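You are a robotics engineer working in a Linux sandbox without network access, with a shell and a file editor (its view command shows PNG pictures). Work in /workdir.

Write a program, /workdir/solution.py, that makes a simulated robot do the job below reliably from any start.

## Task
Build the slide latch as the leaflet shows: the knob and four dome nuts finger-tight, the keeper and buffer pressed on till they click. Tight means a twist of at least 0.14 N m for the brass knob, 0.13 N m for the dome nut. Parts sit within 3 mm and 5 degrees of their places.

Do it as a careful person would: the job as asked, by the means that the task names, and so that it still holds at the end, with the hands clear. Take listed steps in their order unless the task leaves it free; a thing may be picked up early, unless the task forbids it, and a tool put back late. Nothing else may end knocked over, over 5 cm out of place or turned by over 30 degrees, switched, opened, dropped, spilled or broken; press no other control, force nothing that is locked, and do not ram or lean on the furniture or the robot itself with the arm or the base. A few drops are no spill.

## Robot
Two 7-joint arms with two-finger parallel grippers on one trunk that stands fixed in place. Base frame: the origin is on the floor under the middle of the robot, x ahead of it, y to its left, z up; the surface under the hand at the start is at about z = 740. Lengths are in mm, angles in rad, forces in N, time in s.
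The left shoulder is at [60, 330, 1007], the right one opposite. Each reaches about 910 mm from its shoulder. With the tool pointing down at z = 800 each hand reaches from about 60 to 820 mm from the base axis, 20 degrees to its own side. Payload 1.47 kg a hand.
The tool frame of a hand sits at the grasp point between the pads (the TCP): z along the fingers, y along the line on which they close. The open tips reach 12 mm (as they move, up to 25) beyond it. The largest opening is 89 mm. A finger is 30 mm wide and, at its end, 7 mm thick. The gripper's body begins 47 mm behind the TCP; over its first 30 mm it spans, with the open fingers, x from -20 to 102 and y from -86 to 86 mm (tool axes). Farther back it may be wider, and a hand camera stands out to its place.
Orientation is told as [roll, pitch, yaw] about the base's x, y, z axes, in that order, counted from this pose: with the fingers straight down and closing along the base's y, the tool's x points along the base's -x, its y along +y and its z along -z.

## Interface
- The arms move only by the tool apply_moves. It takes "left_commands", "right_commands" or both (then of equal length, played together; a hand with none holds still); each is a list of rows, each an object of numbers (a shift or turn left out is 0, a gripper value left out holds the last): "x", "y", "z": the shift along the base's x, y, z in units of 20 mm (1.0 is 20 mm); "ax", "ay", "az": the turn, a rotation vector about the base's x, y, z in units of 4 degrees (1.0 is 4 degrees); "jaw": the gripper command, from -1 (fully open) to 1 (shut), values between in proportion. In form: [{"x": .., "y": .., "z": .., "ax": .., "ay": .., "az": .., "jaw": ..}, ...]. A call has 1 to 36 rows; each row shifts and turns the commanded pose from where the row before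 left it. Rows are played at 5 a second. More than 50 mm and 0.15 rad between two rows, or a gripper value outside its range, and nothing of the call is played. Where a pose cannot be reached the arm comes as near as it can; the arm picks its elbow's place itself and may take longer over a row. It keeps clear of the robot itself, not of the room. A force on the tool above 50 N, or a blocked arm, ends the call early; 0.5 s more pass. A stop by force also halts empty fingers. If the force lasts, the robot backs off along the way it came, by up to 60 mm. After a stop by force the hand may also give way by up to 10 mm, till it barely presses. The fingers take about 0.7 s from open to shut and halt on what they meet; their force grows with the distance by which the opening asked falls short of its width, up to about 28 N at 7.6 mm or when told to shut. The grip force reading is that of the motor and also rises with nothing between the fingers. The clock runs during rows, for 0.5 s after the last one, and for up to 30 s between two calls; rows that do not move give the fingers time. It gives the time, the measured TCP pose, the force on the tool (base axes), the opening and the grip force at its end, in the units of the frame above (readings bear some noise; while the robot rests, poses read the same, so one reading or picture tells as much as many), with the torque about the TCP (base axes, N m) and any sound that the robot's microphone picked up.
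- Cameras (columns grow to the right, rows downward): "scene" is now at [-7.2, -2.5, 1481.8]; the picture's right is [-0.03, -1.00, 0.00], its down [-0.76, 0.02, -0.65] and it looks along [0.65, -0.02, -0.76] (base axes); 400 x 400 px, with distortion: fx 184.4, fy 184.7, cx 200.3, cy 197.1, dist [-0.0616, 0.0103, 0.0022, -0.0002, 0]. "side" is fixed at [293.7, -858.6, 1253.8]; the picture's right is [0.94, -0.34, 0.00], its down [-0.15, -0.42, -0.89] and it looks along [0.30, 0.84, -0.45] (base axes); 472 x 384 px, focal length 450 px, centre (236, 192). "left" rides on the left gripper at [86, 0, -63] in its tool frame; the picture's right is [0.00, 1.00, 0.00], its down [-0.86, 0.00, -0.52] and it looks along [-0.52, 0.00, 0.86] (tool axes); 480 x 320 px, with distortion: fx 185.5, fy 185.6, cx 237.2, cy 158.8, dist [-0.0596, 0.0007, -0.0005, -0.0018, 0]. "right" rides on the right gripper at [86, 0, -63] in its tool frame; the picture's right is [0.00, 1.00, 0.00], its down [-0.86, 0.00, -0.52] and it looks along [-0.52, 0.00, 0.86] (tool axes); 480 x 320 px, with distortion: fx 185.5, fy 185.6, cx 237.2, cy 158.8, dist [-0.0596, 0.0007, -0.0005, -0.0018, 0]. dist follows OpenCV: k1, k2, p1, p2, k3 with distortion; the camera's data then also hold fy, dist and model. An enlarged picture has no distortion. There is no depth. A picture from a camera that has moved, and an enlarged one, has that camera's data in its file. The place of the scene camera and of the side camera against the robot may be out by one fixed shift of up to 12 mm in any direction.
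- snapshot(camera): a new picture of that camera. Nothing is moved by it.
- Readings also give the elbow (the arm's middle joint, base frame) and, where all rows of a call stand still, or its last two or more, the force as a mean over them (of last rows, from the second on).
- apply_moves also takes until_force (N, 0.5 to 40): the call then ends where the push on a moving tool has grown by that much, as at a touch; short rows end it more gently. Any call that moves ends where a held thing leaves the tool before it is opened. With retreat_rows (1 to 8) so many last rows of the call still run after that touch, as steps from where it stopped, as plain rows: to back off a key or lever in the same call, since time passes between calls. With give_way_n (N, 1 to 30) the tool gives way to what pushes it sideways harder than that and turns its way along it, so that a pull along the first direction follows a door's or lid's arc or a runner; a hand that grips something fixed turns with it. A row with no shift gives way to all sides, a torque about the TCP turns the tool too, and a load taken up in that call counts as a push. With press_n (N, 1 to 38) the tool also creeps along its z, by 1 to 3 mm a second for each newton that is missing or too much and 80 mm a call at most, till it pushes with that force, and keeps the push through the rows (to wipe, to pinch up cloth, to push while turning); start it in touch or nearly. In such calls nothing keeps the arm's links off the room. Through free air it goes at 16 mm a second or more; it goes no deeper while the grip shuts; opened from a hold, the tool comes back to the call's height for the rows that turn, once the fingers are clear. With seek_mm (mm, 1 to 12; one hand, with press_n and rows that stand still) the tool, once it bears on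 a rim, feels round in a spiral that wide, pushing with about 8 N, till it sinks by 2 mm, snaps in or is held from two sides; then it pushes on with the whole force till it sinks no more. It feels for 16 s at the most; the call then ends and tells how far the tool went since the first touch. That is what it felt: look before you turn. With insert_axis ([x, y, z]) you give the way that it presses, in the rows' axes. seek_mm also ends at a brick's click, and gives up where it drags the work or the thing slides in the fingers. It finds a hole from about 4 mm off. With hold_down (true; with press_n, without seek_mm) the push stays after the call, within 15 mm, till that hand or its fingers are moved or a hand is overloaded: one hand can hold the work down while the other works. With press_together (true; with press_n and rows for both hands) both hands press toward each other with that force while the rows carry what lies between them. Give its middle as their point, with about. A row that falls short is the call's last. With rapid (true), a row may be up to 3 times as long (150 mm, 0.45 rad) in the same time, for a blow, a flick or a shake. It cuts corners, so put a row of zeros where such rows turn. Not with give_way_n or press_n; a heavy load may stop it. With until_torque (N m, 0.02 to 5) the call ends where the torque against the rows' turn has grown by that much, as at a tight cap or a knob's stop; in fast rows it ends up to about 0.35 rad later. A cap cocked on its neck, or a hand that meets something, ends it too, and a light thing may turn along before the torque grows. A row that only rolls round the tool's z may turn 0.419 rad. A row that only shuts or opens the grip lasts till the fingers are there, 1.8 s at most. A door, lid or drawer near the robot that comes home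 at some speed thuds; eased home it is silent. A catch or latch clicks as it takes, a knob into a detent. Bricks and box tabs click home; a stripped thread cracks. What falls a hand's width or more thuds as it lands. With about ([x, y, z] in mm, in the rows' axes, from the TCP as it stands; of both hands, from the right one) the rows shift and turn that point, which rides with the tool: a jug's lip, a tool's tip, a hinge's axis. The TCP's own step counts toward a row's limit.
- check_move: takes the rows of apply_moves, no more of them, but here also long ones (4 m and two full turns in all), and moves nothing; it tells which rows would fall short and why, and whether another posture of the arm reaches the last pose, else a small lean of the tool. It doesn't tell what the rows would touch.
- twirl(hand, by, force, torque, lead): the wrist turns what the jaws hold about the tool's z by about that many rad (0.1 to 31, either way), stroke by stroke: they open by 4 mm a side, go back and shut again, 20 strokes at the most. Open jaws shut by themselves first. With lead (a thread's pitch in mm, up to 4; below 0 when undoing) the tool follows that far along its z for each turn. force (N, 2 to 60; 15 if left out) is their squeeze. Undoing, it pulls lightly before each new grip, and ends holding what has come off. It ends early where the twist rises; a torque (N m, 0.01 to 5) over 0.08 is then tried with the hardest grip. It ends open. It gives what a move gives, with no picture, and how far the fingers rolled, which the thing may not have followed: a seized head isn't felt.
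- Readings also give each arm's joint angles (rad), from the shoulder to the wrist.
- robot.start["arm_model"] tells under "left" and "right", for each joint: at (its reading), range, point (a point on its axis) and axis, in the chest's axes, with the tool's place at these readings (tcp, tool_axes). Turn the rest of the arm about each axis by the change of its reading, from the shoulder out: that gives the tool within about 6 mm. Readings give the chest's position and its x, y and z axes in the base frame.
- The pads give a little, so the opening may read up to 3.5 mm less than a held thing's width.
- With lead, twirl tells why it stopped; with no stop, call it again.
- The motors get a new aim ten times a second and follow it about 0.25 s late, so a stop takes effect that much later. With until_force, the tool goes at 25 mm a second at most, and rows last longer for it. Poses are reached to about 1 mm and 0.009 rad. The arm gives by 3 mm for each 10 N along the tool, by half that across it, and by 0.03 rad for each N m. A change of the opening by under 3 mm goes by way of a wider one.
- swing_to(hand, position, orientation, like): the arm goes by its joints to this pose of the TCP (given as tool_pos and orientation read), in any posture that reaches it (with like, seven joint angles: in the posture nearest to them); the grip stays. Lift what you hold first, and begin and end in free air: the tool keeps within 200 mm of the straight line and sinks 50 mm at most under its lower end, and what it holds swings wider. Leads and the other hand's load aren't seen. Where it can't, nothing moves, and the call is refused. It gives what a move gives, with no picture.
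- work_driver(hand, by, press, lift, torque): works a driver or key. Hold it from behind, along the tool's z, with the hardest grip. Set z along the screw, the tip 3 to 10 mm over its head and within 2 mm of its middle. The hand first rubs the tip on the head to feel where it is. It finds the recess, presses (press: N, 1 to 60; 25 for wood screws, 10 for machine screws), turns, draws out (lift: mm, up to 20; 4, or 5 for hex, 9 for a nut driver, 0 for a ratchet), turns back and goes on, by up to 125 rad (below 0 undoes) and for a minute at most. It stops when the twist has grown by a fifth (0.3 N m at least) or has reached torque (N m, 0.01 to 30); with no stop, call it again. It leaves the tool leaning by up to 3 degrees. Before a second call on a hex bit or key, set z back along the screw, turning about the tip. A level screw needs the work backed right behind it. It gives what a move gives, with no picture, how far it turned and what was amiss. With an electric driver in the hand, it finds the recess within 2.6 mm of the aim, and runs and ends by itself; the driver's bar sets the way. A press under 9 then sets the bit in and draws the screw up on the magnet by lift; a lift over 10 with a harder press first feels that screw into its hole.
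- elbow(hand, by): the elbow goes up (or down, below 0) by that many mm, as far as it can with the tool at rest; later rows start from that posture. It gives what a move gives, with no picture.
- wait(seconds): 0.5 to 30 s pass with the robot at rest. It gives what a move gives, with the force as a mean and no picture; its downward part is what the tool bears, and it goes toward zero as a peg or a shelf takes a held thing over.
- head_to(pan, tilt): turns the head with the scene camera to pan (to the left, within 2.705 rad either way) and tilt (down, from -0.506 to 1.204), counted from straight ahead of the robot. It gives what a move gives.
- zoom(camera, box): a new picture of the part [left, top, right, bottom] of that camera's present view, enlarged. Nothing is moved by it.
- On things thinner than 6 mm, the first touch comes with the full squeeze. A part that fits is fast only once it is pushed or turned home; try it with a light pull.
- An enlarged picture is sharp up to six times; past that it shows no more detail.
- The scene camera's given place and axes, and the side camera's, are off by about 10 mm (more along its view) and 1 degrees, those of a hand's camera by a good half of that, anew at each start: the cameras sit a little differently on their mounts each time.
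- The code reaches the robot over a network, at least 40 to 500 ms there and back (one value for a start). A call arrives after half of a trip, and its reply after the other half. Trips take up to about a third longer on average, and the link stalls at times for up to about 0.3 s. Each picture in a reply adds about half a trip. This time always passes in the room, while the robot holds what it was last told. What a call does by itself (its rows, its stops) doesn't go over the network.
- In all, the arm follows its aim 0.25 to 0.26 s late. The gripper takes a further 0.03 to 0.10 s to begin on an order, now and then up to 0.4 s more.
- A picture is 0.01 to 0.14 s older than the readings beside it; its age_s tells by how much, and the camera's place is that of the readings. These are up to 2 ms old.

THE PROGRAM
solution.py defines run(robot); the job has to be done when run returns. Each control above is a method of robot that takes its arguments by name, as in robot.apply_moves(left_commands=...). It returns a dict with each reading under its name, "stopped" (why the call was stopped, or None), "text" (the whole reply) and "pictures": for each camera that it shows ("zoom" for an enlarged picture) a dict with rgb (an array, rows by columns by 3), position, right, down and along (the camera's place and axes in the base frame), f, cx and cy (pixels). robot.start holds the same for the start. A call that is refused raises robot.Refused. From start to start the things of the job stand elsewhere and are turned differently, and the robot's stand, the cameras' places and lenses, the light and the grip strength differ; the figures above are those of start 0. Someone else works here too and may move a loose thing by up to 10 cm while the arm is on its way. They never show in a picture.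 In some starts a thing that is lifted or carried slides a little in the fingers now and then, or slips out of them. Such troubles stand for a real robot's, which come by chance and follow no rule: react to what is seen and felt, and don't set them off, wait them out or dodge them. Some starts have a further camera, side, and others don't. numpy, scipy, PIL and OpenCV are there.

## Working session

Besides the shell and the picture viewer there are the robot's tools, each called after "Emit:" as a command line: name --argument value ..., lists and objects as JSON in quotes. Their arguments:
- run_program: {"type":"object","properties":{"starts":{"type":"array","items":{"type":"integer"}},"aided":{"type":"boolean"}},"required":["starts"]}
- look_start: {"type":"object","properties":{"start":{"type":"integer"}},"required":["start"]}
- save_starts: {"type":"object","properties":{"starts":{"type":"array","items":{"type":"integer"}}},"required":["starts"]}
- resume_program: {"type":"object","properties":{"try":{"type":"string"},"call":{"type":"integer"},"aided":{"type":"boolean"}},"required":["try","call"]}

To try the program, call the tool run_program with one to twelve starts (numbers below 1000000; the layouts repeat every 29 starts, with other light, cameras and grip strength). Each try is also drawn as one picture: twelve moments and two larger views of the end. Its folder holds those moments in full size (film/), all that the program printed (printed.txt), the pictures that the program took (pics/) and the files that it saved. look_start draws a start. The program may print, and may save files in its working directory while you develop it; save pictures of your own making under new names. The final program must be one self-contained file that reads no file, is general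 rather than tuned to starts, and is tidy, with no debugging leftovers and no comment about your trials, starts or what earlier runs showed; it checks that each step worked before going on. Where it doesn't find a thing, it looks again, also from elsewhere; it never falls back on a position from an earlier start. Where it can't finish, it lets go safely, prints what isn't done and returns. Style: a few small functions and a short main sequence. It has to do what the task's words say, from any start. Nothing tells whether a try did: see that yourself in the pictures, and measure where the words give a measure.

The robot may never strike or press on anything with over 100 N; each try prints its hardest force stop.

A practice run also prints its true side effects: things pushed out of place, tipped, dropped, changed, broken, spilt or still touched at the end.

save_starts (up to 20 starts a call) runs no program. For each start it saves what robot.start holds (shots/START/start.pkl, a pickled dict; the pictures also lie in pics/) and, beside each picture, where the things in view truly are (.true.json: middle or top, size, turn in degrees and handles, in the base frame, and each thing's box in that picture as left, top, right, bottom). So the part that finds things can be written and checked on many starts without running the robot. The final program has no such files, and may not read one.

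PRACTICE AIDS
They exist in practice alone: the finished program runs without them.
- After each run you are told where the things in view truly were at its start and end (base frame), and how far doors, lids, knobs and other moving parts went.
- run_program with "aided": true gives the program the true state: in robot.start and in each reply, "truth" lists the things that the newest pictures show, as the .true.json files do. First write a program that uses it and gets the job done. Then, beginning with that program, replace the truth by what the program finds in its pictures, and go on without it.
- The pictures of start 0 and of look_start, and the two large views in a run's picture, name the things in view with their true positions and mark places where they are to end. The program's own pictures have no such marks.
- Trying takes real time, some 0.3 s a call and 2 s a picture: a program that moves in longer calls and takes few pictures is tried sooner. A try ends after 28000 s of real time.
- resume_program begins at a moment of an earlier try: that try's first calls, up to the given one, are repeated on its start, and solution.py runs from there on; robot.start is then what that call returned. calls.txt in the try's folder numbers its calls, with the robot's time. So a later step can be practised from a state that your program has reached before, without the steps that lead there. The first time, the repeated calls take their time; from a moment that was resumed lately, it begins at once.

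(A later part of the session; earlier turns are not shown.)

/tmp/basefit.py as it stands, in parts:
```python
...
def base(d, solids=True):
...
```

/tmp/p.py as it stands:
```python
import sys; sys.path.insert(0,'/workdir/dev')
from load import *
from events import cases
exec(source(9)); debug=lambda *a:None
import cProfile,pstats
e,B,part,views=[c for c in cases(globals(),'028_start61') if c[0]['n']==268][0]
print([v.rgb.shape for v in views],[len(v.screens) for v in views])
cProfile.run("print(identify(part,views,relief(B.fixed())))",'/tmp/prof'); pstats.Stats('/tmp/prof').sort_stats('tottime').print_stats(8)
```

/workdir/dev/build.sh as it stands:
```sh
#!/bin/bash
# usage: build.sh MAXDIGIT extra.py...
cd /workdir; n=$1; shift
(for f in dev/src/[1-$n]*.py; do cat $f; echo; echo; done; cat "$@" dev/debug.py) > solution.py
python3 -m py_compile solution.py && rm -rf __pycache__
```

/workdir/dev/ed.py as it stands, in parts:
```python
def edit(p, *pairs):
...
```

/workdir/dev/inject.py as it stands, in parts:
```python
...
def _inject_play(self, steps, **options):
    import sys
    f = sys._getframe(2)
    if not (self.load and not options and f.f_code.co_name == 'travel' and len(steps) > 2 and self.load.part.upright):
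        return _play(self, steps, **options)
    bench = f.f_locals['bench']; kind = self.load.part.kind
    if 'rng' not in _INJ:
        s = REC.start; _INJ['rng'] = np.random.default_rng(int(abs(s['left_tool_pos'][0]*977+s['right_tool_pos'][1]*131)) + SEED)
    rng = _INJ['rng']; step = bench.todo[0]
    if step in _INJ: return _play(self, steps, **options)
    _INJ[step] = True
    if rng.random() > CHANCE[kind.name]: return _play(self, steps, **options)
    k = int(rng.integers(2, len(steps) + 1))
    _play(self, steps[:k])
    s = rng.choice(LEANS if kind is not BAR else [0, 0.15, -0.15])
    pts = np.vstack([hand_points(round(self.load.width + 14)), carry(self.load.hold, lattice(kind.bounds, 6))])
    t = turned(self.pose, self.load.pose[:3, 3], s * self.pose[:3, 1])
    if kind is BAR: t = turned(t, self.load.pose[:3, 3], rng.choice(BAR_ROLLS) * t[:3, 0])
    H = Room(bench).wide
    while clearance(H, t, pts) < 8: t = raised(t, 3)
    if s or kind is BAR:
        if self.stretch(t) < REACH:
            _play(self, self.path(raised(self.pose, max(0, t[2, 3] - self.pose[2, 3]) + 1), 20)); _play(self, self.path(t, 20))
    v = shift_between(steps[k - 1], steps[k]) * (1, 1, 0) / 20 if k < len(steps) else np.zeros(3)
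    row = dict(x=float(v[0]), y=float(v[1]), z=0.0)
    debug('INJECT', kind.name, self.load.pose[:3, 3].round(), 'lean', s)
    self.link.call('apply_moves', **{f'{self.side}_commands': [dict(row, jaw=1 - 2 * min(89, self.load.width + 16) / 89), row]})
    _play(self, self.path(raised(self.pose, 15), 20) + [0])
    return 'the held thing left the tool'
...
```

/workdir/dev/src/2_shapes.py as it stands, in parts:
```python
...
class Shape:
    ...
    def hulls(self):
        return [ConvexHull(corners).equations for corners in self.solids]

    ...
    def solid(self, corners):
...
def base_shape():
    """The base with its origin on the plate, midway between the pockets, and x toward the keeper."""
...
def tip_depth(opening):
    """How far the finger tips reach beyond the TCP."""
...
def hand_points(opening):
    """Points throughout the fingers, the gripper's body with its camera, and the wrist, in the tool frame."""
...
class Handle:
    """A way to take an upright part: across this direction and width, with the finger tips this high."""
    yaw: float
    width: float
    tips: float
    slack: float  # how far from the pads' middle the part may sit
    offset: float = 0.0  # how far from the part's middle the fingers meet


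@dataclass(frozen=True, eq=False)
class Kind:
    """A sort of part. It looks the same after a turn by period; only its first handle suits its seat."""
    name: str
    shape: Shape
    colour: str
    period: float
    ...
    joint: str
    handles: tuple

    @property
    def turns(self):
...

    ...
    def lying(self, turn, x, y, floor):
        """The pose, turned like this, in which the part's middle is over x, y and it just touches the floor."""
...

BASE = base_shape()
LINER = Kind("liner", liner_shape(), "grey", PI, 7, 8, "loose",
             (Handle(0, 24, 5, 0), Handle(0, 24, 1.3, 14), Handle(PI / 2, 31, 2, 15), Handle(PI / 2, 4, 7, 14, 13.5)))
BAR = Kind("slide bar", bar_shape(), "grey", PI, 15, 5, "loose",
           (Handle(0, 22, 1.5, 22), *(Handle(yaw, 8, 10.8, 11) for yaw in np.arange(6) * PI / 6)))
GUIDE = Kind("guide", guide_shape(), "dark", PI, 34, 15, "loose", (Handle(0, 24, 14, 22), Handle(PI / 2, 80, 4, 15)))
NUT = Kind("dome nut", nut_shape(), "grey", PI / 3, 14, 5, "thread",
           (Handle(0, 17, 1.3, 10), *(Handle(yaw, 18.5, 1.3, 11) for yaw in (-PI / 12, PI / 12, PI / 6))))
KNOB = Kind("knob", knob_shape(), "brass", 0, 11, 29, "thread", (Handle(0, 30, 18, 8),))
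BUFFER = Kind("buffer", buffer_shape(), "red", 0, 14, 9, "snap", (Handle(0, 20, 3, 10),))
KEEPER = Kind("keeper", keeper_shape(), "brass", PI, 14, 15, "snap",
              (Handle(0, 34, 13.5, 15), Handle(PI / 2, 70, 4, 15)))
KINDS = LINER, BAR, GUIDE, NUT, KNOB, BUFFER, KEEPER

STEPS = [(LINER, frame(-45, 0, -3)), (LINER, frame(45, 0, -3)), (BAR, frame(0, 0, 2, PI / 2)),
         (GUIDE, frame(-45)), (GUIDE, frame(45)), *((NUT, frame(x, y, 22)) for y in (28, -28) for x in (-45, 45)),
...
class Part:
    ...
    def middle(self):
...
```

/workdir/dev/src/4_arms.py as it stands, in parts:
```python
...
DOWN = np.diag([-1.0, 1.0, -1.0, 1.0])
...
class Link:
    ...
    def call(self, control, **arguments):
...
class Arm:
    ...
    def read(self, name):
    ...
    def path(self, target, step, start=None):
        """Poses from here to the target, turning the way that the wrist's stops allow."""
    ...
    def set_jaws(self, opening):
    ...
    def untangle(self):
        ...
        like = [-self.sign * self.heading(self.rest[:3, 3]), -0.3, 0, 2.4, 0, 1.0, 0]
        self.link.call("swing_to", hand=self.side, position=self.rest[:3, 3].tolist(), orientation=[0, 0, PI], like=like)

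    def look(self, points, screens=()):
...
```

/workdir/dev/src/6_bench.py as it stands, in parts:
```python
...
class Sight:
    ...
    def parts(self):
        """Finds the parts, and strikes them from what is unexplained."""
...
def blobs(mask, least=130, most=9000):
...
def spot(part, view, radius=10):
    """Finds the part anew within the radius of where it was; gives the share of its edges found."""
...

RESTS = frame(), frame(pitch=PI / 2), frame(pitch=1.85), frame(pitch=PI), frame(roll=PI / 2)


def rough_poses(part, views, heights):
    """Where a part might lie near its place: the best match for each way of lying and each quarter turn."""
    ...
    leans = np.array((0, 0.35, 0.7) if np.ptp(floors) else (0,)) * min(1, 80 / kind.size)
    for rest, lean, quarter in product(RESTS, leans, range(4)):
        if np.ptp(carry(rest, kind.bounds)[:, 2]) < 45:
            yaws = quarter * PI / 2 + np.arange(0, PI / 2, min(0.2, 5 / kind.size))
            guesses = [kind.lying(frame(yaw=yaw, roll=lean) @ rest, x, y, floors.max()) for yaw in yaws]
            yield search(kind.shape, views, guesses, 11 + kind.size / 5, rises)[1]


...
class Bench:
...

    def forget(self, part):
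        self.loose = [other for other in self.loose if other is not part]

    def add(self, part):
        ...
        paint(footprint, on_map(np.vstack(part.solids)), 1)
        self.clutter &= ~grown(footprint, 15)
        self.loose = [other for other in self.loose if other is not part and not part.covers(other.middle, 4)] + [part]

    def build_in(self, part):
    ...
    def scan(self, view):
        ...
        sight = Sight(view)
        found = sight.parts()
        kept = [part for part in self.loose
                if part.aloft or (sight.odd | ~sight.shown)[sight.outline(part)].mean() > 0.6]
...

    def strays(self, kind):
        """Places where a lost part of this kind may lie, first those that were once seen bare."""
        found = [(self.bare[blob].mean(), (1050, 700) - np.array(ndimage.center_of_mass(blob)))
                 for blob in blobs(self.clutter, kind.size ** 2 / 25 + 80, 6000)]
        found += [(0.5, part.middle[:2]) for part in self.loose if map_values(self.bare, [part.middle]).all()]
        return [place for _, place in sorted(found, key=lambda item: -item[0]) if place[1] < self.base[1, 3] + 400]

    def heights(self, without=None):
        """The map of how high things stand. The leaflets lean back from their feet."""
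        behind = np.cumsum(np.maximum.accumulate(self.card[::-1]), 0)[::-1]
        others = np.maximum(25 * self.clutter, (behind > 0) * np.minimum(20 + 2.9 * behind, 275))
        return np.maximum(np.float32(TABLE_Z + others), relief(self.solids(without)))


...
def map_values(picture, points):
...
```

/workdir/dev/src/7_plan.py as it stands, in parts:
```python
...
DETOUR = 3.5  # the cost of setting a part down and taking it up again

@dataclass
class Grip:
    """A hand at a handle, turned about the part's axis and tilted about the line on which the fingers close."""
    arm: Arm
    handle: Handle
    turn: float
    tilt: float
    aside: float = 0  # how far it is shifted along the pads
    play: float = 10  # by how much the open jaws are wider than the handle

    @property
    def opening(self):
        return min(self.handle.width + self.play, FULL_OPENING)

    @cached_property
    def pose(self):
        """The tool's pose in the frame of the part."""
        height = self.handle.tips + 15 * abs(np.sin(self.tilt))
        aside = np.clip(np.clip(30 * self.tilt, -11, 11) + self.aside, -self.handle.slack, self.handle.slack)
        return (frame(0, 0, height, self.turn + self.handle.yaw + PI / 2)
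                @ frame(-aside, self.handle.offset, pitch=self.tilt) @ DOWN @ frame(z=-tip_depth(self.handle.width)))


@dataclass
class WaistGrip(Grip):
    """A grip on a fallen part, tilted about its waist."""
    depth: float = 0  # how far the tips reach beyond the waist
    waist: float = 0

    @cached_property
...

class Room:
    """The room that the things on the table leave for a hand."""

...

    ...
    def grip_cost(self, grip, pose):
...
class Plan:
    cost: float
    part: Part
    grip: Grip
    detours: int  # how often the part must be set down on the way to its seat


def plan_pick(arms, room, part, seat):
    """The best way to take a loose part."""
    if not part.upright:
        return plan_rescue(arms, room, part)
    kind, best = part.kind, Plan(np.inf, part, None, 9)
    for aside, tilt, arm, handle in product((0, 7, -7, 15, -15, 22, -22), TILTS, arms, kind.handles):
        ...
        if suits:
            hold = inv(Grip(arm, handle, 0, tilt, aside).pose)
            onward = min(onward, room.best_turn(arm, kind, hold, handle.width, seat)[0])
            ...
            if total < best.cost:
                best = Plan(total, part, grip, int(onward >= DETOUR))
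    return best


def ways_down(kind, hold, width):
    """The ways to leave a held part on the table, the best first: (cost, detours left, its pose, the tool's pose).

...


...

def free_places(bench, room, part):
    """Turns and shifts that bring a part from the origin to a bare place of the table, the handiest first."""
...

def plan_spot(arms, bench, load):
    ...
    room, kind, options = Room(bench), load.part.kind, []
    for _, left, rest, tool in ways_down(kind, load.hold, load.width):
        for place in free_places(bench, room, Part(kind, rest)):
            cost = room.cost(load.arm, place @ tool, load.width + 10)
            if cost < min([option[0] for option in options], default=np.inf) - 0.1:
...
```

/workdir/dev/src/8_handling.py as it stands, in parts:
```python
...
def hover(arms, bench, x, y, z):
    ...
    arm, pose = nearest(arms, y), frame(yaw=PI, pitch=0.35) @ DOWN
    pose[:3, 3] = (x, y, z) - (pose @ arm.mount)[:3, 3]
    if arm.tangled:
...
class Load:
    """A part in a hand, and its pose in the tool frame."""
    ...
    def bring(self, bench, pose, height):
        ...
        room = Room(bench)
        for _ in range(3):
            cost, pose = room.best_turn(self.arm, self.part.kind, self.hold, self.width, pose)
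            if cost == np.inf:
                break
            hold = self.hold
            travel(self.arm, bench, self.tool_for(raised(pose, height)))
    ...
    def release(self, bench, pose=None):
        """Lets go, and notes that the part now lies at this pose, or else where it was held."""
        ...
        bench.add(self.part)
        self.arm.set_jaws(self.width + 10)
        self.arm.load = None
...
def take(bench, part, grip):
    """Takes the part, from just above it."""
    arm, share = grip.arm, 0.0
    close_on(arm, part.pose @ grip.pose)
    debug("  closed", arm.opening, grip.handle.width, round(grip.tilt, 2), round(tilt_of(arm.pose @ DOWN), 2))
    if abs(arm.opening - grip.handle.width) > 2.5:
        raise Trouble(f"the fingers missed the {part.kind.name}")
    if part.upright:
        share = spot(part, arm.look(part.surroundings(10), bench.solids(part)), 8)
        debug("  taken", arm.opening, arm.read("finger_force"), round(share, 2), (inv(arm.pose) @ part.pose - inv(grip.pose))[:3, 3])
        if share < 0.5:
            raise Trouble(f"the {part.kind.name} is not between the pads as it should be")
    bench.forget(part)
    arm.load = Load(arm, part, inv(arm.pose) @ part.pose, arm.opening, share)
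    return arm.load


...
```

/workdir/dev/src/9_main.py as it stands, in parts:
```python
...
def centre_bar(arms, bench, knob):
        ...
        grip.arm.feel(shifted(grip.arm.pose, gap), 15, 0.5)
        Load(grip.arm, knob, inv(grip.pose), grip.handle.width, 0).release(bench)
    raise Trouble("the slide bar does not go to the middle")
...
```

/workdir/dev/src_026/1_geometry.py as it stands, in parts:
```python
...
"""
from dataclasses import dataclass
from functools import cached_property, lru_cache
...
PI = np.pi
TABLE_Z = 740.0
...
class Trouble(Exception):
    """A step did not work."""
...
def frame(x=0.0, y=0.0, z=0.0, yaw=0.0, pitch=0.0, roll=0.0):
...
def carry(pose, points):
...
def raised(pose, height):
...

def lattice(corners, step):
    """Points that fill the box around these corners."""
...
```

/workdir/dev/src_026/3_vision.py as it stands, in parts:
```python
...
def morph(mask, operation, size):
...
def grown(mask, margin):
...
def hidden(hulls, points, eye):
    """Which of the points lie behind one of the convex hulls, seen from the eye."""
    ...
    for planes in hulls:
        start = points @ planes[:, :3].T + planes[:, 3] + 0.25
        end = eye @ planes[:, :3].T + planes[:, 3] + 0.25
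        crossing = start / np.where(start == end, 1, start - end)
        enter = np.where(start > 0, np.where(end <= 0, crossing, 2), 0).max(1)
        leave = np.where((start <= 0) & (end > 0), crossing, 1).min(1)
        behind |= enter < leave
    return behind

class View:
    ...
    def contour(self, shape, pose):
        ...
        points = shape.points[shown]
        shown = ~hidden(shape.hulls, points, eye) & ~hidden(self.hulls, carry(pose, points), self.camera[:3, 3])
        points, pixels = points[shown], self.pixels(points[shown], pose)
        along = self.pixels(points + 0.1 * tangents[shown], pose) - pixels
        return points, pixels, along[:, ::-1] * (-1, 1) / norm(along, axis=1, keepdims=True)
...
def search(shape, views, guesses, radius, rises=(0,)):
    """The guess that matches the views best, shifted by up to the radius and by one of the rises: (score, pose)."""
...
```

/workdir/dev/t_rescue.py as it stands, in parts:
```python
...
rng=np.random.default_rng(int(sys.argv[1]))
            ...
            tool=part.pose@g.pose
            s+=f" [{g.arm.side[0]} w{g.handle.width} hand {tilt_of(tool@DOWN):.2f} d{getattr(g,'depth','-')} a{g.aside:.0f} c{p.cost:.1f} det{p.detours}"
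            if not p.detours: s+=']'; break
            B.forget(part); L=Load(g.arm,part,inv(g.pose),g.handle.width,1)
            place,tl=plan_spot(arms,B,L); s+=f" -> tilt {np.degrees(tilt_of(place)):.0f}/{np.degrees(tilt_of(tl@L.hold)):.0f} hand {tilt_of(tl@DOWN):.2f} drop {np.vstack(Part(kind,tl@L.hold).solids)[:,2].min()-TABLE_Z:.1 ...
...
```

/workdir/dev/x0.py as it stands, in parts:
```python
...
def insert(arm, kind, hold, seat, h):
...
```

```bash
cd /workdir; python3 - <<'E'
import sys; sys.path.insert(0,'/workdir/dev')
from ed import edit
edit('1_geometry.py',
("from dataclasses import dataclass","from dataclasses import dataclass, replace"),
("def lattice(",'''def faces(corners):
    """The planes that bound a convex solid."""
    return np.unique(ConvexHull(corners).equations.round(3), axis=0)


def lattice('''))
edit('2_shapes.py',
("return [ConvexHull(corners).equations for corners in self.solids]","return [faces(corners) for corners in self.solids]"),
("    offset: float = 0.0  # how far from the part's middle the fingers meet\n","    offset: float = 0.0  # how far from the part's middle the fingers meet\n    play: float = 10.0  # by how much the jaws open to let go\n"),
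("KINDS = LINER, BAR, GUIDE, NUT, KNOB, BUFFER, KEEPER\n","KINDS = LINER, BAR, GUIDE, NUT, KNOB, BUFFER, KEEPER\nEDGES = Handle(0, 10, 0, 0, play=30), Handle(PI, 10, 0, 0, play=30)  # across the thickness of a bar that has rolled over\n"))
edit('3_vision.py',
('''    @cached_property
    def hulls(self):
        return [ConvexHull(corners).equations for corners in self.screens]
''','''    @cached_property
    def hulls(self):
        """Each screen's faces, and the corners of the box that it takes up in the picture."""
        return [(faces(corners), self.pixels(corners).min(0), self.pixels(corners).max(0)) for corners in self.screens]
'''),
('''        shown = ~hidden(shape.hulls, points, eye) & ~hidden(self.hulls, carry(pose, points), self.camera[:3, 3])
        points, pixels = points[shown], self.pixels(points[shown], pose)
''','''        pixels = self.pixels(points, pose)
        first, last = pixels.min(0, initial=np.inf), pixels.max(0, initial=0)
        screens = [planes for planes, low, high in self.hulls if min(*(last - low), *(high - first)) > 0]
        shown = ~hidden(shape.hulls, points, eye) & ~hidden(screens, carry(pose, points), self.camera[:3, 3])
        points, pixels = points[shown], pixels[shown]
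'''),
('''        start = points @ planes[:, :3].T + planes[:, 3] + 0.25
        end = eye @ planes[:, :3].T + planes[:, 3] + 0.25
        crossing = start / np.where(start == end, 1, start - end)
        enter = np.where(start > 0, np.where(end <= 0, crossing, 2), 0).max(1)
        leave = np.where((start <= 0) & (end > 0), crossing, 1).min(1)
        behind |= enter < leave
''','''        start, end = (planes[:, :3] @ np.atleast_2d(place).T + planes[:, 3:] + 0.25 for place in (points, eye))
        if not ((start.min(1, initial=1) > 0) & (end[:, 0] > 0)).any():
            crossing = start / np.where(start == end, 1, start - end)
            enter = np.where(start > 0, np.where(end <= 0, crossing, 2), 0).max(0)
            leave = np.where((start <= 0) & (end > 0), crossing, 1).min(0)
            behind |= enter < leave
'''))
edit('4_arms.py',
('''        self.link.call("swing_to", hand=self.side, position=self.rest[:3, 3].tolist(), orientation=[0, 0, PI], like=like)
''','''        for _ in range(3):
            with suppress(Trouble):
                return self.link.call("swing_to", hand=self.side, position=self.rest[:3, 3].tolist(),
                                      orientation=[0, 0, PI], like=like)
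'''))
edit('1_geometry.py',("from dataclasses","from contextlib import suppress\nfrom dataclasses"))
edit('6_bench.py',
("RESTS = frame(), frame(pitch=PI / 2), frame(pitch=1.85), frame(pitch=PI), frame(roll=PI / 2)\n\n\n",""),
("    for rest, lean, quarter in product(RESTS, leans, range(4)):\n        if np.ptp(carry(rest, kind.bounds)[:, 2]) < 45:\n            yaws = quarter * PI / 2 + np.arange(0, PI / 2, min(0.2, 5 / kind.size))\n            guesses = [kind.lying(frame(yaw=yaw, roll=lean) @ rest, x, y, floors.max()) for yaw in yaws]\n            yield search(kind.shape, views, guesses, 11 + kind.size / 5, rises)[1]\n",
"    for rest, lean, quarter in product((frame(), *kind.rests), leans, range(4)):\n        yaws = quarter * PI / 2 + np.arange(0, PI / 2, min(0.2, 5 / kind.size))\n        guesses = [kind.lying(frame(yaw=yaw, roll=lean) @ rest, x, y, floors.max()) for yaw in yaws]\n        yield search(kind.shape, views, guesses, 11 + kind.size / 5, rises)[1]\n"),
("        found = sight.parts()\n","        found = [part for part in sight.parts() if self.within(part.middle)]\n"),
("    def forget(self, part):",'''    def within(self, point):
        """Whether a point is clear of the other job's things, which stand further left."""
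        return point[1] < self.base[1, 3] + 470

    def forget(self, part):'''),
("        self.clutter &= ~grown(footprint, 15)\n","        self.clutter &= ~grown(footprint, 15)\n        self.card &= ~grown(footprint, 6)\n"),
(("    def strays(","    def heights("),'''    def strays(self, kind):
        """Places where a lost part of this kind may lie: first where the table was once bare, then any small thing."""
        places = [part.middle[:2] for part in self.loose if map_values(self.bare, [part.middle]).all()]
        for mask in morph(self.clutter & self.bare, cv2.MORPH_OPEN, 7), self.clutter:
            found = sorted(blobs(mask, kind.size ** 2 / 25 + 60, 6000), key=np.sum, reverse=True)
            for place in ((1050, 700) - np.array(ndimage.center_of_mass(blob)) for blob in found):
                if self.within(place) and all(norm(place - other) > 8 for other in places):
                    places.append(place)
        return places

'''))
edit('2_shapes.py',
("    handles: tuple\n","    rests: tuple  # the other ways in which it can lie\n    handles: tuple\n"),
("BASE = base_shape()\n","BASE = base_shape()\nON_SIDE, ON_FLANK, ON_BACK = frame(pitch=PI / 2), frame(roll=PI / 2), frame(pitch=PI)\n"),
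('7, 8, "loose",\n','7, 8, "loose", (ON_SIDE, ON_FLANK, ON_BACK),\n'),
('15, 5, "loose",\n','15, 5, "loose", (ON_SIDE, frame(pitch=2.46), ON_BACK),\n'),
('34, 15, "loose", (Handle','34, 15, "loose", (ON_SIDE, ON_BACK),\n             (Handle'),
('14, 5, "thread",\n','14, 5, "thread", (ON_SIDE, frame(pitch=1.8), frame(roll=1.9)),\n'),
('11, 29, "thread", (Handle','11, 29, "thread", (frame(pitch=1.5), ON_BACK), (Handle'),
('14, 9, "snap", (Handle','14, 9, "snap", (ON_SIDE, ON_BACK), (Handle'),
('14, 15, "snap",\n','14, 15, "snap", (ON_SIDE, ON_BACK),\n'))
edit('7_plan.py',
("@ frame(-aside, self.handle.offset, pitch=self.tilt) @ DOWN @ frame(z=-tip_depth(self.handle.width)))\n",
"""@ frame(-aside, self.handle.offset, pitch=self.tilt) @ DOWN @ frame(z=-tip_depth(self.handle.width)))

    @property
    def hold(self):
        return inv(self.pose)

    def fits(self, opening):
        return abs(opening - self.handle.width) < 2.5
"""),
(("@dataclass\nclass WaistGrip","class Room:"),'''@dataclass
class WaistGrip(Grip):
    """A grip on a fallen part, tilted about its waist."""
    waist: float = 0
    depth: float = 0  # how far the tips reach beyond the waist
    askew: float = 0  # by how much the pads will turn the part as it is lifted

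    @cached_property
    def pose(self):
        return (frame(0, 0, self.waist, self.turn, (self.handle in EDGES) * PI / 2 + self.askew)
                @ frame(yaw=self.handle.yaw + PI / 2, pitch=self.tilt) @ DOWN
                @ frame(self.aside, 0, self.depth - tip_depth(self.handle.width)))

    @property
    def hold(self):
        return inv(replace(self, askew=0).pose)

    def fits(self, opening):
        return -2.5 < opening - self.handle.width < 2.5 + 18 * abs(self.askew)


'''),
("hold = inv(Grip(arm, handle, 0, tilt, aside).pose)","hold = Grip(arm, handle, 0, tilt, aside).hold"),
(("def ways_down(","def free_places("),'''def ways_down(kind, handle, hold):
    """The ways to leave a held part on the table, the best first: (cost, detours left, its pose, the tool's pose).

    Where the hand would touch the table, the part is let go a little above it, or leaning so that it falls back.
    """
    square, ways = frame(yaw=-np.arctan2(hold[1, 1], hold[1, 0])), []
    turns = [(abs(quarter), lean, frame(roll=quarter * PI / 2) @ square, frame(roll=lean))
             for quarter, lean in product((0, 1, -1, 2), (0, 0.25, -0.25))]
    if handle in EDGES:
        turns = [(0, 0, frame(), frame(pitch=0.95 * np.sign(hold[2, 0])))]
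    for left, lean, turn, more in turns:
        rest, tool = kind.lying(turn, 0, 0, TABLE_Z), kind.lying(more @ turn, 0, 0, TABLE_Z) @ inv(hold)
        drop = max(-4, TABLE_Z + 1.2 - carry(tool, hand_points(round(handle.width + handle.play)))[:, 2].min())
        if drop < 14 and np.ptp(carry(rest, kind.bounds)[:, 2]) < 45:
            ways.append((2 * DETOUR * left + 0.15 * max(drop, 0) + 3 * abs(lean), left, rest, raised(tool, drop)))
    return sorted(ways, key=lambda way: way[0])


def rescue_grips(part):
    """The grips from above that suit the way in which a fallen part lies, each with its cost and as yet no arm."""
    kind = part.kind
    handles = [(handle, 0) for handle in kind.handles if handle.width > 10]
    handles += product(EDGES, (0, 0.3, -0.3, 0.6, -0.6)) if kind is BAR else []
    for (handle, askew), turn, tilt in product(handles, kind.turns, np.arange(-31, 32) / 10):
        grip = WaistGrip(None, handle, turn, tilt, waist=kind.waist, askew=askew)
        _, roll, down, _ = (part.pose @ grip.pose)[2]
        if abs(roll) < 0.45 and down < -0.4 and not (handle in EDGES and abs(tilt) > 0.5):
            span = np.ptp(carry(frame(yaw=-handle.yaw), kind.bounds)[:, 1])
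            for aside, depth in product(np.arange(-3, 4) * max(4, span / 7), (2, 3.5, 5, 8, 12)):
                cost = 1.5 * (1 + down) + 2 * abs(roll) + abs(askew) + 2 * (aside / min(span / 2 + 8, 45)) ** 2
                if abs(aside) < 50 and (aside or handle not in EDGES):
                    yield cost + 4 / depth, replace(grip, aside=aside, depth=depth)


def plan_rescue(arms, room, part):
    """The best way to take a part that lies on its side, upside down or aslant."""
    best = Plan(np.inf, None, 9)
    for cost, grip in sorted(rescue_grips(part), key=lambda option: option[0]):
        if cost + DETOUR < best.cost and carry(grip.hold, part.kind.bounds)[:, 2].min() > -42:
            for onward, left, _, _ in ways_down(part.kind, grip.handle, grip.hold)[:1]:
                for arm, play in product(arms, (23,) if grip.askew else (16, 9)):
                    option = replace(grip, arm=arm, play=play)
                    total = cost + DETOUR + onward + 5 / (option.opening - grip.handle.width)
                    total += room.grip_cost(option, part.pose) if total < best.cost else 0
                    if total < best.cost:
                        best = Plan(total, option, left + 1)
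    return best


'''),
("    part: Part\n    grip: Grip\n","    grip: Grip\n"),
("Plan(np.inf, part, None, 9)","Plan(np.inf, None, 9)"),("Plan(total, part, grip, int","Plan(total, grip, int"),
("ways_down(kind, load.hold, load.width)","ways_down(kind, load.handle, load.hold)"),
("room.cost(load.arm, place @ tool, load.width + 10)","room.cost(load.arm, place @ tool, load.width + load.handle.play)"))
edit('8_handling.py',
("    part: Part\n    hold: np.ndarray\n    width: float\n    share: float  # how much of its edges showed when it was taken\n",
 "    part: Part\n    handle: Handle\n    hold: np.ndarray\n    share: float = 0  # how much of its edges showed when it was taken\n\n    @property\n    def width(self):\n        return self.handle.width\n"),
("self.arm.set_jaws(self.width + 10)","self.arm.set_jaws(self.width + self.handle.play)"),
("    arm, share = grip.arm, 0.0\n    close_on","    arm, load = grip.arm, Load(grip.arm, part, grip.handle, grip.hold)\n    close_on"),
("    if abs(arm.opening - grip.handle.width) > 2.5:\n        raise Trouble(f\"the fingers missed the {part.kind.name}\")\n    if part.upright:\n        share = spot(","    if not grip.fits(arm.opening):\n        raise Trouble(f\"the fingers missed the {part.kind.name}\")\n    if part.upright:\n        load.share = spot("),
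("round(share, 2), (inv(arm.pose) @ part.pose - inv(grip.pose))[:3, 3])\n        if share < 0.5:","round(load.share, 2), (inv(arm.pose) @ part.pose - inv(grip.pose))[:3, 3])\n        load.hold = inv(arm.pose) @ part.pose\n        if load.share < 0.5:"),
("    arm.load = Load(arm, part, inv(arm.pose) @ part.pose, arm.opening, share)\n    return arm.load\n","    arm.load = load\n    return load\n"),
("    pose[:3, 3] = (x, y, z) - (pose","    pose[:3, 3] = (max(x, 350), y, z) - (pose"))
edit('9_main.py',("Load(grip.arm, knob, inv(grip.pose), grip.handle.width, 0).release(bench)","Load(grip.arm, knob, grip.handle, grip.hold).release(bench)"))
E
sed -i 's/L=Load(g.arm,part,inv(g.pose),g.handle.width,1)/L=Load(g.arm,part,g.handle,g.hold)/; s/^for kind in \[k for.*/for kind in [k for k in KINDS if k.name in sys.argv[3].split(",") or sys.argv[3]=="all"]:/; s/^  for name,rest in zip.*/  for rest in kind.rests:\n    name=round(np.degrees(tilt_of(rest)))/; /name==.up./d; s/a{g.aside:.0f}/a{g.aside:.0f} k{getattr(g,"askew",0)}/' dev/t_rescue.py; sed -i "s/getattr(g,\"askew\",0)/getattr(g,'askew',0)/" dev/t_rescue.py; timeout 500 python3 dev/t_rescue.py 1 2 "slide bar"; python3 /tmp/p.py | grep -v "^$" | cut -c1-130
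```

```text
slide bar 90 at 391,145: [l w10 hand 0.50 d5 a24 k0 c6.1 det1 -> tilt 0/54 hand 0.78 drop 4.3] [r w22 hand 0.00 d- a0 k0 c0.6 det0] 1s
slide bar 90 at 561,-246: [r w10 hand 0.50 d5 a24 k0 c6.1 det1 -> tilt 0/54 hand 0.78 drop 4.3] [r w22 hand 0.00 d- a0 k0 c0.9 det0] 1s
slide bar 141 at 485,143: [l w10 hand 0.57 d5 a24 k0.6 c7.3 det1 -> tilt 0/54 hand 0.78 drop 4.3] [r w22 hand 0.00 d- a0 k0 c0.9 det0] 1s
slide bar 141 at 772,276: [l w10 hand 0.57 d5 a24 k0.6 c7.2 det1 -> tilt 0/54 hand 0.78 drop 4.3] [r w22 hand 0.00 d- a0 k0 c0.6 det0] 1s
slide bar 180 at 768,-5: [l w22 hand 0.34 d5 a0 k0 c19.1 det3 -> tilt 180/180 hand 0.34 drop 0.0] [l w22 hand 0.04 d8 a0 k0 c18.4 det3 -> tilt 180/180 hand 0.04 drop -1.1] [l w22 hand 0.04 d8 a0 k0 c18.4 det3 -> tilt 180/180 hand 0.04 drop -1.1] [l w22 hand 0.04 d8 a0 k0 c18.4 det3 -> tilt 180/180 hand 0.04 drop -1.1] [l w22 hand 0.04 d8 a0 k0 c18.4 det3 -> tilt 180/180 hand 0.04 drop -1.1] 128s
slide bar 180 at 747,-305: [r w22 hand 0.04 d8 a0 k0 c18.8 det3 -> tilt 180/180 hand 0.04 drop -1.1] [r w22 hand 0.04 d8 a0 k0 c18.3 det3 -> tilt 180/180 hand 0.04 drop -1.1] [r w22 hand 0.04 d8 a0 k0 c18.3 det3 -> tilt 180/180 hand 0.04 drop -1.1] [r w22 hand 0.04 d8 a0 k0 c18.3 det3 -> tilt 180/180 hand 0.04 drop -1.1] [r w22 hand 0.04 d8 a0 k0 c18.3 det3 -> tilt 180/180 hand 0.04 drop -1.1] 110s
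[(320, 480, 3), (320, 480, 3), (320, 480, 3)] [43, 43, 43]
0.422271192073822
Tue Dec 22 13:43:17 2026    /tmp/prof
         3489561 function calls (3477633 primitive calls) in 11.811 seconds
   Ordered by: internal time
   List reduced from 233 to 8 due to restriction <8>
   ncalls  tottime  percall  cumtime  percall filename:lineno(function)
     4023    6.134    0.002    8.896    0.002 <string>:490(scores)
   232462    0.749    0.000    0.749    0.000 {method 'reduce' of 'numpy.ufunc' objects}
    10386    0.714    0.000    1.796    0.000 <string>:380(hidden)
     5193    0.712    0.000    3.508    0.001 <string>:444(contour)
   207057    0.612    0.000    0.749    0.000 <string>:384(<genexpr>)
    22299    0.394    0.000    0.879    0.000 <string>:406(pixels)
    29606    0.321    0.000    0.326    0.000 <string>:45(carry)
     5130    0.264    0.000    0.264    0.000 {remap}
```

```bash
cd /workdir; python3 - <<'E'
import sys; sys.path.insert(0,'/workdir/dev')
from ed import edit
edit('7_plan.py',("(handle in EDGES and abs(tilt) > 0.5)","(handle in EDGES and abs(tilt) > 0.15)"))
s=open('/workdir/dev/inject.py').read()
s=s.replace("    k = int(rng.integers(2, len(steps) + 1))\n","""    k = int(rng.integers(2, len(steps) + 1))
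    over = [i + 1 for i, p in enumerate(steps) if (np.abs((inv(bench.base) @ p @ self.load.hold)[:2, 3]) < (155, 60)).all()]
    if over and rng.random() < OVER_BASE: k = int(rng.choice(over))
""")
open('/workdir/dev/inject.py','w').write(s)
E
timeout 500 python3 dev/t_rescue.py 1 2 "slide bar" | head -4; cat > dev/i1.py <<'E'
SEED = 2; LEANS = [0, 0, 0.3, 0.6, -0.45]; BAR_ROLLS = [0, 1.3, -1.3, 1.5]; OVER_BASE = 0.85
CHANCE = {'liner': 0.6, 'slide bar': 1, 'guide': 0.8, 'dome nut': 0.6, 'knob': 0.6, 'buffer': 0.6, 'keeper': 0.7}
E
dev/build.sh 9 dev/dbg1.py dev/i1.py dev/inject.py && echo ok
```

```text
slide bar 90 at 391,145: [l w10 hand 0.10 d5 a24 k0 c6.4 det1 -> tilt 0/54 hand 0.63 drop 7.5] [r w22 hand 0.00 d- a0 k0 c0.6 det0] 0s
slide bar 90 at 561,-246: [r w10 hand 0.10 d5 a24 k0 c6.4 det1 -> tilt 0/54 hand 0.63 drop 7.5] [r w22 hand 0.00 d- a0 k0 c0.9 det0] 0s
slide bar 141 at 485,143: [l w10 hand 0.31 d5 a24 k0.6 c7.5 det1 -> tilt 0/54 hand 0.63 drop 7.5] [r w22 hand 0.00 d- a0 k0 c0.9 det0] 0s
slide bar 141 at 772,276: [l w10 hand 0.29 d3.5 a-24 k0.6 c8.1 det1 -> tilt 0/54 hand 0.62 drop 7.1] [r w22 hand 0.00 d- a0 k0 c0.6 det0] 0s
ok
Traceback (most recent call last):
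  File "/workdir/dev/t_rescue.py", line 31, in <module>
    print(s,f'{time.time()-t:.0f}s',flush=True)
    ~~~~~^^^^^^^^^^^^^^^^^^^^^^^^^^^^^^^^^^^^^^
BrokenPipeError: [Errno 32] Broken pipe
Exception ignored on flushing sys.stdout:
BrokenPipeError: [Errno 32] Broken pipe
```

Emit:
run_program --starts '[62,63,64,65,66,67]' --aided true

```text
start 62: the program ran to its end; ended at 2918 s after 1243 calls; force stops 0; side effects: none; picture: runs/029_start62/film.png
truly, at the start (base frame, mm): nylon liner middle [476.0, 53.0, 748.0], turned -87.0 degrees; bolt guide middle [632.0, 363.0, 751.0], turned -135.0 degrees; nylon liner middle [390.0, 239.0, 748.0], turned -24.0 degrees; bolt guide middle [700.0, 217.0, 751.0], turned -101.0 degrees; slide bar middle [556.0, 32.0, 748.0], turned 88.0 degrees; brass knob middle [684.0, -200.0, 760.0], turned 9.0 degrees; dome nut middle [506.0, 110.0, 749.0], turned -121.0 degrees; dome nut middle [494.0, -275.0, 749.0], turned 152.0 degrees; dome nut middle [443.0, -271.0, 749.0], turned 171.0 degrees; brass keeper middle [451.0, -154.0, 751.0], turned 129.0 degrees; rubber buffer middle [452.0, 253.0, 749.0], turned 52.0 degrees; cracked wheel middle [545.0, 380.0, 751.0], turned -90.0 degrees; axle nut middle [620.0, 491.0, 826.0], turned -90.0 degrees
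truly, at the end (base frame, mm): nylon liner middle [624.0, 15.0, 780.0], turned 90.0 degrees; bolt guide middle [632.0, 363.0, 751.0], turned -135.0 degrees; nylon liner middle [625.0, -75.0, 780.0], turned -89.0 degrees; bolt guide middle [700.0, 217.0, 751.0], turned -101.0 degrees; slide bar middle [555.0, 31.0, 748.0], turned 88.0 degrees; brass knob middle [684.0, -200.0, 760.0], turned 9.0 degrees; dome nut middle [506.0, 110.0, 749.0], turned -121.0 degrees; dome nut middle [494.0, -275.0, 749.0], turned 152.0 degrees; dome nut middle [696.0, -43.0, 749.0], turned -157.0 degrees; dome nut middle [443.0, -271.0, 749.0], turned 171.0 degrees; brass keeper middle [451.0, -154.0, 751.0], turned 129.0 degrees; rubber buffer middle [452.0, 253.0, 749.0], turned 52.0 degrees; combination spanner middle [460.0, 545.0, 757.0], turned -90.0 degrees; spanner rest middle [460.0, 545.0, 747.0], turned -90.0 degrees; axle nut middle [620.0, 491.0, 826.0], turned -90.0 degrees; cracked wheel middle [545.0, 380.0, 751.0], turned -90.0 degrees
RESULT ['slide bar', 'guide', 'guide', 'dome nut', 'dome nut', 'dome nut', 'dome nut', 'knob', 'buffer', 'keeper'] t 2911.3
Stopped, since the slide bar could not be fitted. Not fitted: slide bar, guide, guide, dome nut, dome nut, dome nut, dome nut, knob, buffer, keeper.
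calls 1243 pictures 344 real s 2150

start 63: the program ran to its end; ended at 188 s after 116 calls; force stops 0; side effects: none; picture: runs/029_start63/film.png
truly, at the start (base frame, mm): nylon liner middle [665.0, 147.0, 748.0], turned 18.0 degrees; bolt guide middle [359.0, 270.0, 751.0], turned 65.0 degrees; nylon liner middle [489.0, 216.0, 748.0], turned -114.0 degrees; bolt guide middle [685.0, 255.0, 751.0], turned -150.0 degrees; slide bar middle [486.0, -62.0, 748.0], turned 84.0 degrees; brass knob middle [417.0, -217.0, 760.0], turned 34.0 degrees; dome nut middle [617.0, -251.0, 749.0], turned 19.0 degrees; dome nut middle [382.0, -325.0, 749.0], turned -96.0 degrees; dome nut middle [368.0, -277.0, 749.0], turned 123.0 degrees; dome nut middle [681.0, -160.0, 749.0], turned 137.0 degrees; brass keeper middle [357.0, -59.0, 751.0], turned 63.0 degrees; rubber buffer middle [711.0, 27.0, 749.0], turned 177.0 degrees; cracked wheel middle [495.0, 380.0, 751.0], turned -90.0 degrees; axle nut middle [570.0, 491.0, 826.0], turned -90.0 degrees; leaflet middle [845.0, -18.0, 873.0], turned -93.0 degrees; cheek plate middle [570.0, 523.0, 818.0], turned -90.0 degrees
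truly, at the end (base frame, mm): nylon liner middle [665.0, 147.0, 748.0], turned 18.0 degrees; bolt guide middle [359.0, 270.0, 751.0], turned 65.0 degrees; nylon liner middle [585.0, 24.0, 783.0], turned -15.0 degrees; bolt guide middle [685.0, 255.0, 751.0], turned -150.0 degrees; slide bar middle [486.0, -62.0, 748.0], turned 84.0 degrees; brass knob middle [417.0, -217.0, 760.0], turned 34.0 degrees; dome nut middle [617.0, -251.0, 749.0], turned 19.0 degrees; dome nut middle [382.0, -325.0, 749.0], turned -96.0 degrees; dome nut middle [368.0, -277.0, 749.0], turned 123.0 degrees; dome nut middle [681.0, -160.0, 749.0], turned 137.0 degrees; brass keeper middle [357.0, -59.0, 751.0], turned 63.0 degrees; rubber buffer middle [711.0, 27.0, 749.0], turned 177.0 degrees; leaflet middle [845.0, -18.0, 873.0], turned -93.0 degrees; cracked wheel middle [495.0, 380.0, 751.0], turned -90.0 degrees
RESULT unknown the left hand did not get where it should (out of reach)
Stopped, since the left hand did not get where it should (out of reach). Not fitted: liner, liner, slide bar, guide, guide, dome nut, dome nut, dome nut, dome nut, knob, buffer, keeper.
calls 116 pictures 21 real s 114

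start 64: the program ran to its end; ended at 2137 s after 968 calls; force stops 0; side effects: none; picture: runs/029_start64/film.png
truly, at the start (base frame, mm): nylon liner middle [717.0, 156.0, 748.0], turned 53.0 degrees; bolt guide middle [506.0, 197.0, 751.0], turned -74.0 degrees; nylon liner middle [430.0, 76.0, 748.0], turned -180.0 degrees; bolt guide middle [543.0, 99.0, 751.0], turned -158.0 degrees; slide bar middle [471.0, -52.0, 748.0], turned 82.0 degrees; brass knob middle [664.0, -259.0, 760.0], turned 68.0 degrees; dome nut middle [485.0, 76.0, 749.0], turned -3.0 degrees; dome nut middle [547.0, -132.0, 749.0], turned 29.0 degrees; dome nut middle [569.0, -83.0, 749.0], turned 126.0 degrees; dome nut middle [731.0, -325.0, 749.0], turned 124.0 degrees; brass keeper middle [546.0, -252.0, 751.0], turned 61.0 degrees; rubber buffer middle [788.0, 312.0, 749.0], turned -17.0 degrees; cracked wheel middle [595.0, 380.0, 751.0], turned -90.0 degrees
truly, at the end (base frame, mm): nylon liner middle [675.0, 15.0, 780.0], turned 89.0 degrees; bolt guide middle [674.0, 15.0, 786.0], turned -90.0 degrees; nylon liner middle [675.0, -75.0, 780.0], turned -90.0 degrees; bolt guide middle [675.0, -74.0, 786.0], turned -90.0 degrees; slide bar middle [675.0, -30.0, 785.0], turned 89.0 degrees; brass knob middle [675.0, -30.0, 807.0], turned 134.0 degrees; dome nut middle [703.0, 15.0, 806.0], turned 134.0 degrees; dome nut middle [703.0, -75.0, 806.0], turned 157.0 degrees; dome nut middle [647.0, -75.0, 806.0], turned 107.0 degrees; dome nut middle [647.0, 15.0, 806.0], turned -47.0 degrees; brass keeper middle [675.0, -138.0, 786.0], turned 90.0 degrees; rubber buffer middle [675.0, 86.0, 784.0], turned 14.0 degrees; combination spanner middle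 [510.0, 545.0, 757.0], turned -90.0 degrees; spanner rest middle [510.0, 545.0, 747.0], turned -90.0 degrees; cracked wheel middle [595.0, 380.0, 751.0], turned -90.0 degrees; axle nut middle [670.0, 491.0, 826.0], turned -90.0 degrees
RESULT ok t 2128.2
calls 968 pictures 182 real s 1529

start 65: the program ran to its end; ended at 2582 s after 1306 calls; force stops 0; side effects: none; picture: runs/029_start65/film.png
truly, at the start (base frame, mm): nylon liner middle [832.0, 167.0, 748.0], turned -57.0 degrees; bolt guide middle [724.0, 111.0, 751.0], turned 57.0 degrees; nylon liner middle [641.0, 16.0, 748.0], turned -76.0 degrees; bolt guide middle [615.0, 93.0, 751.0], turned 152.0 degrees; slide bar middle [814.0, -107.0, 748.0], turned 103.0 degrees; brass knob middle [641.0, -146.0, 760.0], turned 44.0 degrees; dome nut middle [594.0, -339.0, 749.0], turned -156.0 degrees; dome nut middle [598.0, -67.0, 749.0], turned -158.0 degrees; dome nut middle [526.0, -180.0, 749.0], turned -43.0 degrees; dome nut middle [551.0, -92.0, 749.0], turned -98.0 degrees; brass keeper middle [747.0, -336.0, 751.0], turned 112.0 degrees; rubber buffer middle [562.0, -247.0, 749.0], turned 86.0 degrees; cracked wheel middle [645.0, 280.0, 751.0], turned -90.0 degrees; combination spanner middle [560.0, 445.0, 757.0], turned -90.0 degrees; spanner rest middle [560.0, 445.0, 747.0], turned -90.0 degrees; axle nut middle [720.0, 391.0, 826.0], turned -90.0 degrees
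truly, at the end (base frame, mm): nylon liner middle [726.0, -176.0, 780.0], turned -90.0 degrees; bolt guide middle [726.0, -175.0, 786.0], turned -90.0 degrees; nylon liner middle [726.0, -84.0, 780.0], turned -90.0 degrees; bolt guide middle [726.0, -85.0, 786.0], turned 89.0 degrees; slide bar middle [726.0, -129.0, 785.0], turned -90.0 degrees; brass knob middle [572.0, -157.0, 754.0], turned 99.0 degrees; dome nut middle [697.0, -85.0, 806.0], turned -79.0 degrees; dome nut middle [697.0, -175.0, 806.0], turned -18.0 degrees; dome nut middle [753.0, -175.0, 806.0], turned 99.0 degrees; dome nut middle [753.0, -85.0, 806.0], turned -12.0 degrees; brass keeper middle [747.0, -336.0, 751.0], turned 112.0 degrees; rubber buffer middle [562.0, -247.0, 749.0], turned 86.0 degrees; combination spanner middle [560.0, 445.0, 757.0], turned -90.0 degrees; spanner rest middle [560.0, 445.0, 747.0], turned -90.0 degrees; scrap tray middle [570.0, 670.0, 754.0], turned -90.0 degrees; axle nut middle [720.0, 455.0, 826.0], turned -90.0 degrees
RESULT ['knob', 'buffer', 'keeper'] t 2577.1
Stopped, since the knob could not be fitted. Not fitted: knob, buffer, keeper.
calls 1306 pictures 251 real s 1804

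start 66: the program ran to its end; ended at 2325 s after 1097 calls; force stops 0; side effects: none; picture: runs/029_start66/film.png
truly, at the start (base frame, mm): nylon liner middle [514.0, 166.0, 748.0], turned 0.0 degrees; bolt guide middle [680.0, -159.0, 751.0], turned -20.0 degrees; nylon liner middle [362.0, 234.0, 748.0], turned -174.0 degrees; bolt guide middle [676.0, 172.0, 751.0], turned 101.0 degrees; slide bar middle [491.0, -16.0, 748.0], turned 68.0 degrees; brass knob middle [602.0, -310.0, 760.0], turned -109.0 degrees; dome nut middle [398.0, -141.0, 749.0], turned 148.0 degrees; dome nut middle [380.0, -296.0, 749.0], turned 91.0 degrees; dome nut middle [336.0, 28.0, 749.0], turned -163.0 degrees; dome nut middle [444.0, -203.0, 749.0], turned -81.0 degrees; brass keeper middle [516.0, -334.0, 751.0], turned -7.0 degrees; rubber buffer middle [349.0, -51.0, 749.0], turned -109.0 degrees; cracked wheel middle [495.0, 280.0, 751.0], turned -90.0 degrees; axle nut middle [570.0, 391.0, 826.0], turned -90.0 degrees; cheek plate middle [570.0, 423.0, 818.0], turned -90.0 degrees; axle nut middle [570.0, 455.0, 826.0], turned -90.0 degrees
truly, at the end (base frame, mm): nylon liner middle [575.0, -175.0, 780.0], turned -90.0 degrees; bolt guide middle [574.0, -174.0, 786.0], turned -90.0 degrees; nylon liner middle [575.0, -85.0, 780.0], turned -90.0 degrees; bolt guide middle [574.0, -84.0, 786.0], turned 90.0 degrees; slide bar middle [575.0, -128.0, 785.0], turned 89.0 degrees; brass knob middle [602.0, -310.0, 760.0], turned -109.0 degrees; dome nut middle [547.0, -85.0, 806.0], turned -113.0 degrees; dome nut middle [563.0, -174.0, 805.0], turned 97.0 degrees; dome nut middle [603.0, -175.0, 806.0], turned -90.0 degrees; dome nut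 middle [603.0, -85.0, 806.0], turned 103.0 degrees; brass keeper middle [516.0, -334.0, 751.0], turned -7.0 degrees; rubber buffer middle [349.0, -51.0, 749.0], turned -109.0 degrees; combination spanner middle [410.0, 445.0, 757.0], turned -90.0 degrees; spanner rest middle [410.0, 445.0, 747.0], turned -90.0 degrees; axle nut middle [570.0, 455.0, 826.0], turned -90.0 degrees; cheek plate middle [570.0, 423.0, 818.0], turned -90.0 degrees
RESULT ['dome nut', 'knob', 'buffer', 'keeper'] t 2319.9
Stopped, since the dome nut could not be fitted. Not fitted: dome nut, knob, buffer, keeper.
calls 1097 pictures 227 real s 1693

start 67: the program ran to its end; ended at 3149 s after 1629 calls; force stops 0; side effects: none; picture: runs/029_start67/film.png
truly, at the start (base frame, mm): nylon liner middle [753.0, 88.0, 748.0], turned -51.0 degrees; bolt guide middle [545.0, 281.0, 751.0], turned 22.0 degrees; nylon liner middle [458.0, -5.0, 748.0], turned -59.0 degrees; bolt guide middle [764.0, 273.0, 751.0], turned -46.0 degrees; slide bar middle [551.0, 108.0, 748.0], turned 127.0 degrees; brass knob middle [865.0, -217.0, 760.0], turned 124.0 degrees; dome nut middle [431.0, -154.0, 749.0], turned -29.0 degrees; dome nut middle [649.0, -270.0, 749.0], turned -146.0 degrees; dome nut middle [458.0, -326.0, 749.0], turned 156.0 degrees; dome nut middle [759.0, -183.0, 749.0], turned 137.0 degrees; brass keeper middle [587.0, -48.0, 751.0], turned -24.0 degrees; rubber buffer middle [514.0, -80.0, 749.0], turned 24.0 degrees; cracked wheel middle [595.0, 380.0, 751.0], turned -90.0 degrees
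truly, at the end (base frame, mm): nylon liner middle [675.0, -75.0, 780.0], turned -91.0 degrees; bolt guide middle [626.0, 64.0, 773.0], turned 89.0 degrees; nylon liner middle [675.0, 15.0, 780.0], turned 90.0 degrees; bolt guide middle [675.0, 15.0, 786.0], turned -90.0 degrees; slide bar middle [675.0, -20.0, 785.0], turned 89.0 degrees; brass knob middle [865.0, -217.0, 760.0], turned 124.0 degrees; dome nut middle [431.0, -154.0, 749.0], turned -29.0 degrees; dome nut middle [649.0, -270.0, 749.0], turned -146.0 degrees; dome nut middle [458.0, -326.0, 749.0], turned 156.0 degrees; dome nut middle [759.0, -183.0, 749.0], turned 137.0 degrees; brass keeper middle [587.0, -48.0, 751.0], turned -24.0 degrees; rubber buffer middle [514.0, -80.0, 749.0], turned 24.0 degrees; combination spanner middle [510.0, 545.0, 757.0], turned -90.0 degrees; spanner rest middle [510.0, 545.0, 747.0], turned -90.0 degrees; cracked wheel middle [595.0, 380.0, 751.0], turned -90.0 degrees; axle nut middle [670.0, 491.0, 826.0], turned -90.0 degrees
RESULT ['slide bar', 'guide', 'dome nut', 'dome nut', 'dome nut', 'dome nut', 'knob', 'buffer', 'keeper'] t 3143.1
Stopped, since the guide could not be fitted. Not fitted: guide, dome nut, dome nut, dome nut, dome nut, knob, buffer, keeper.
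calls 1629 pictures 424 real s 2130
```

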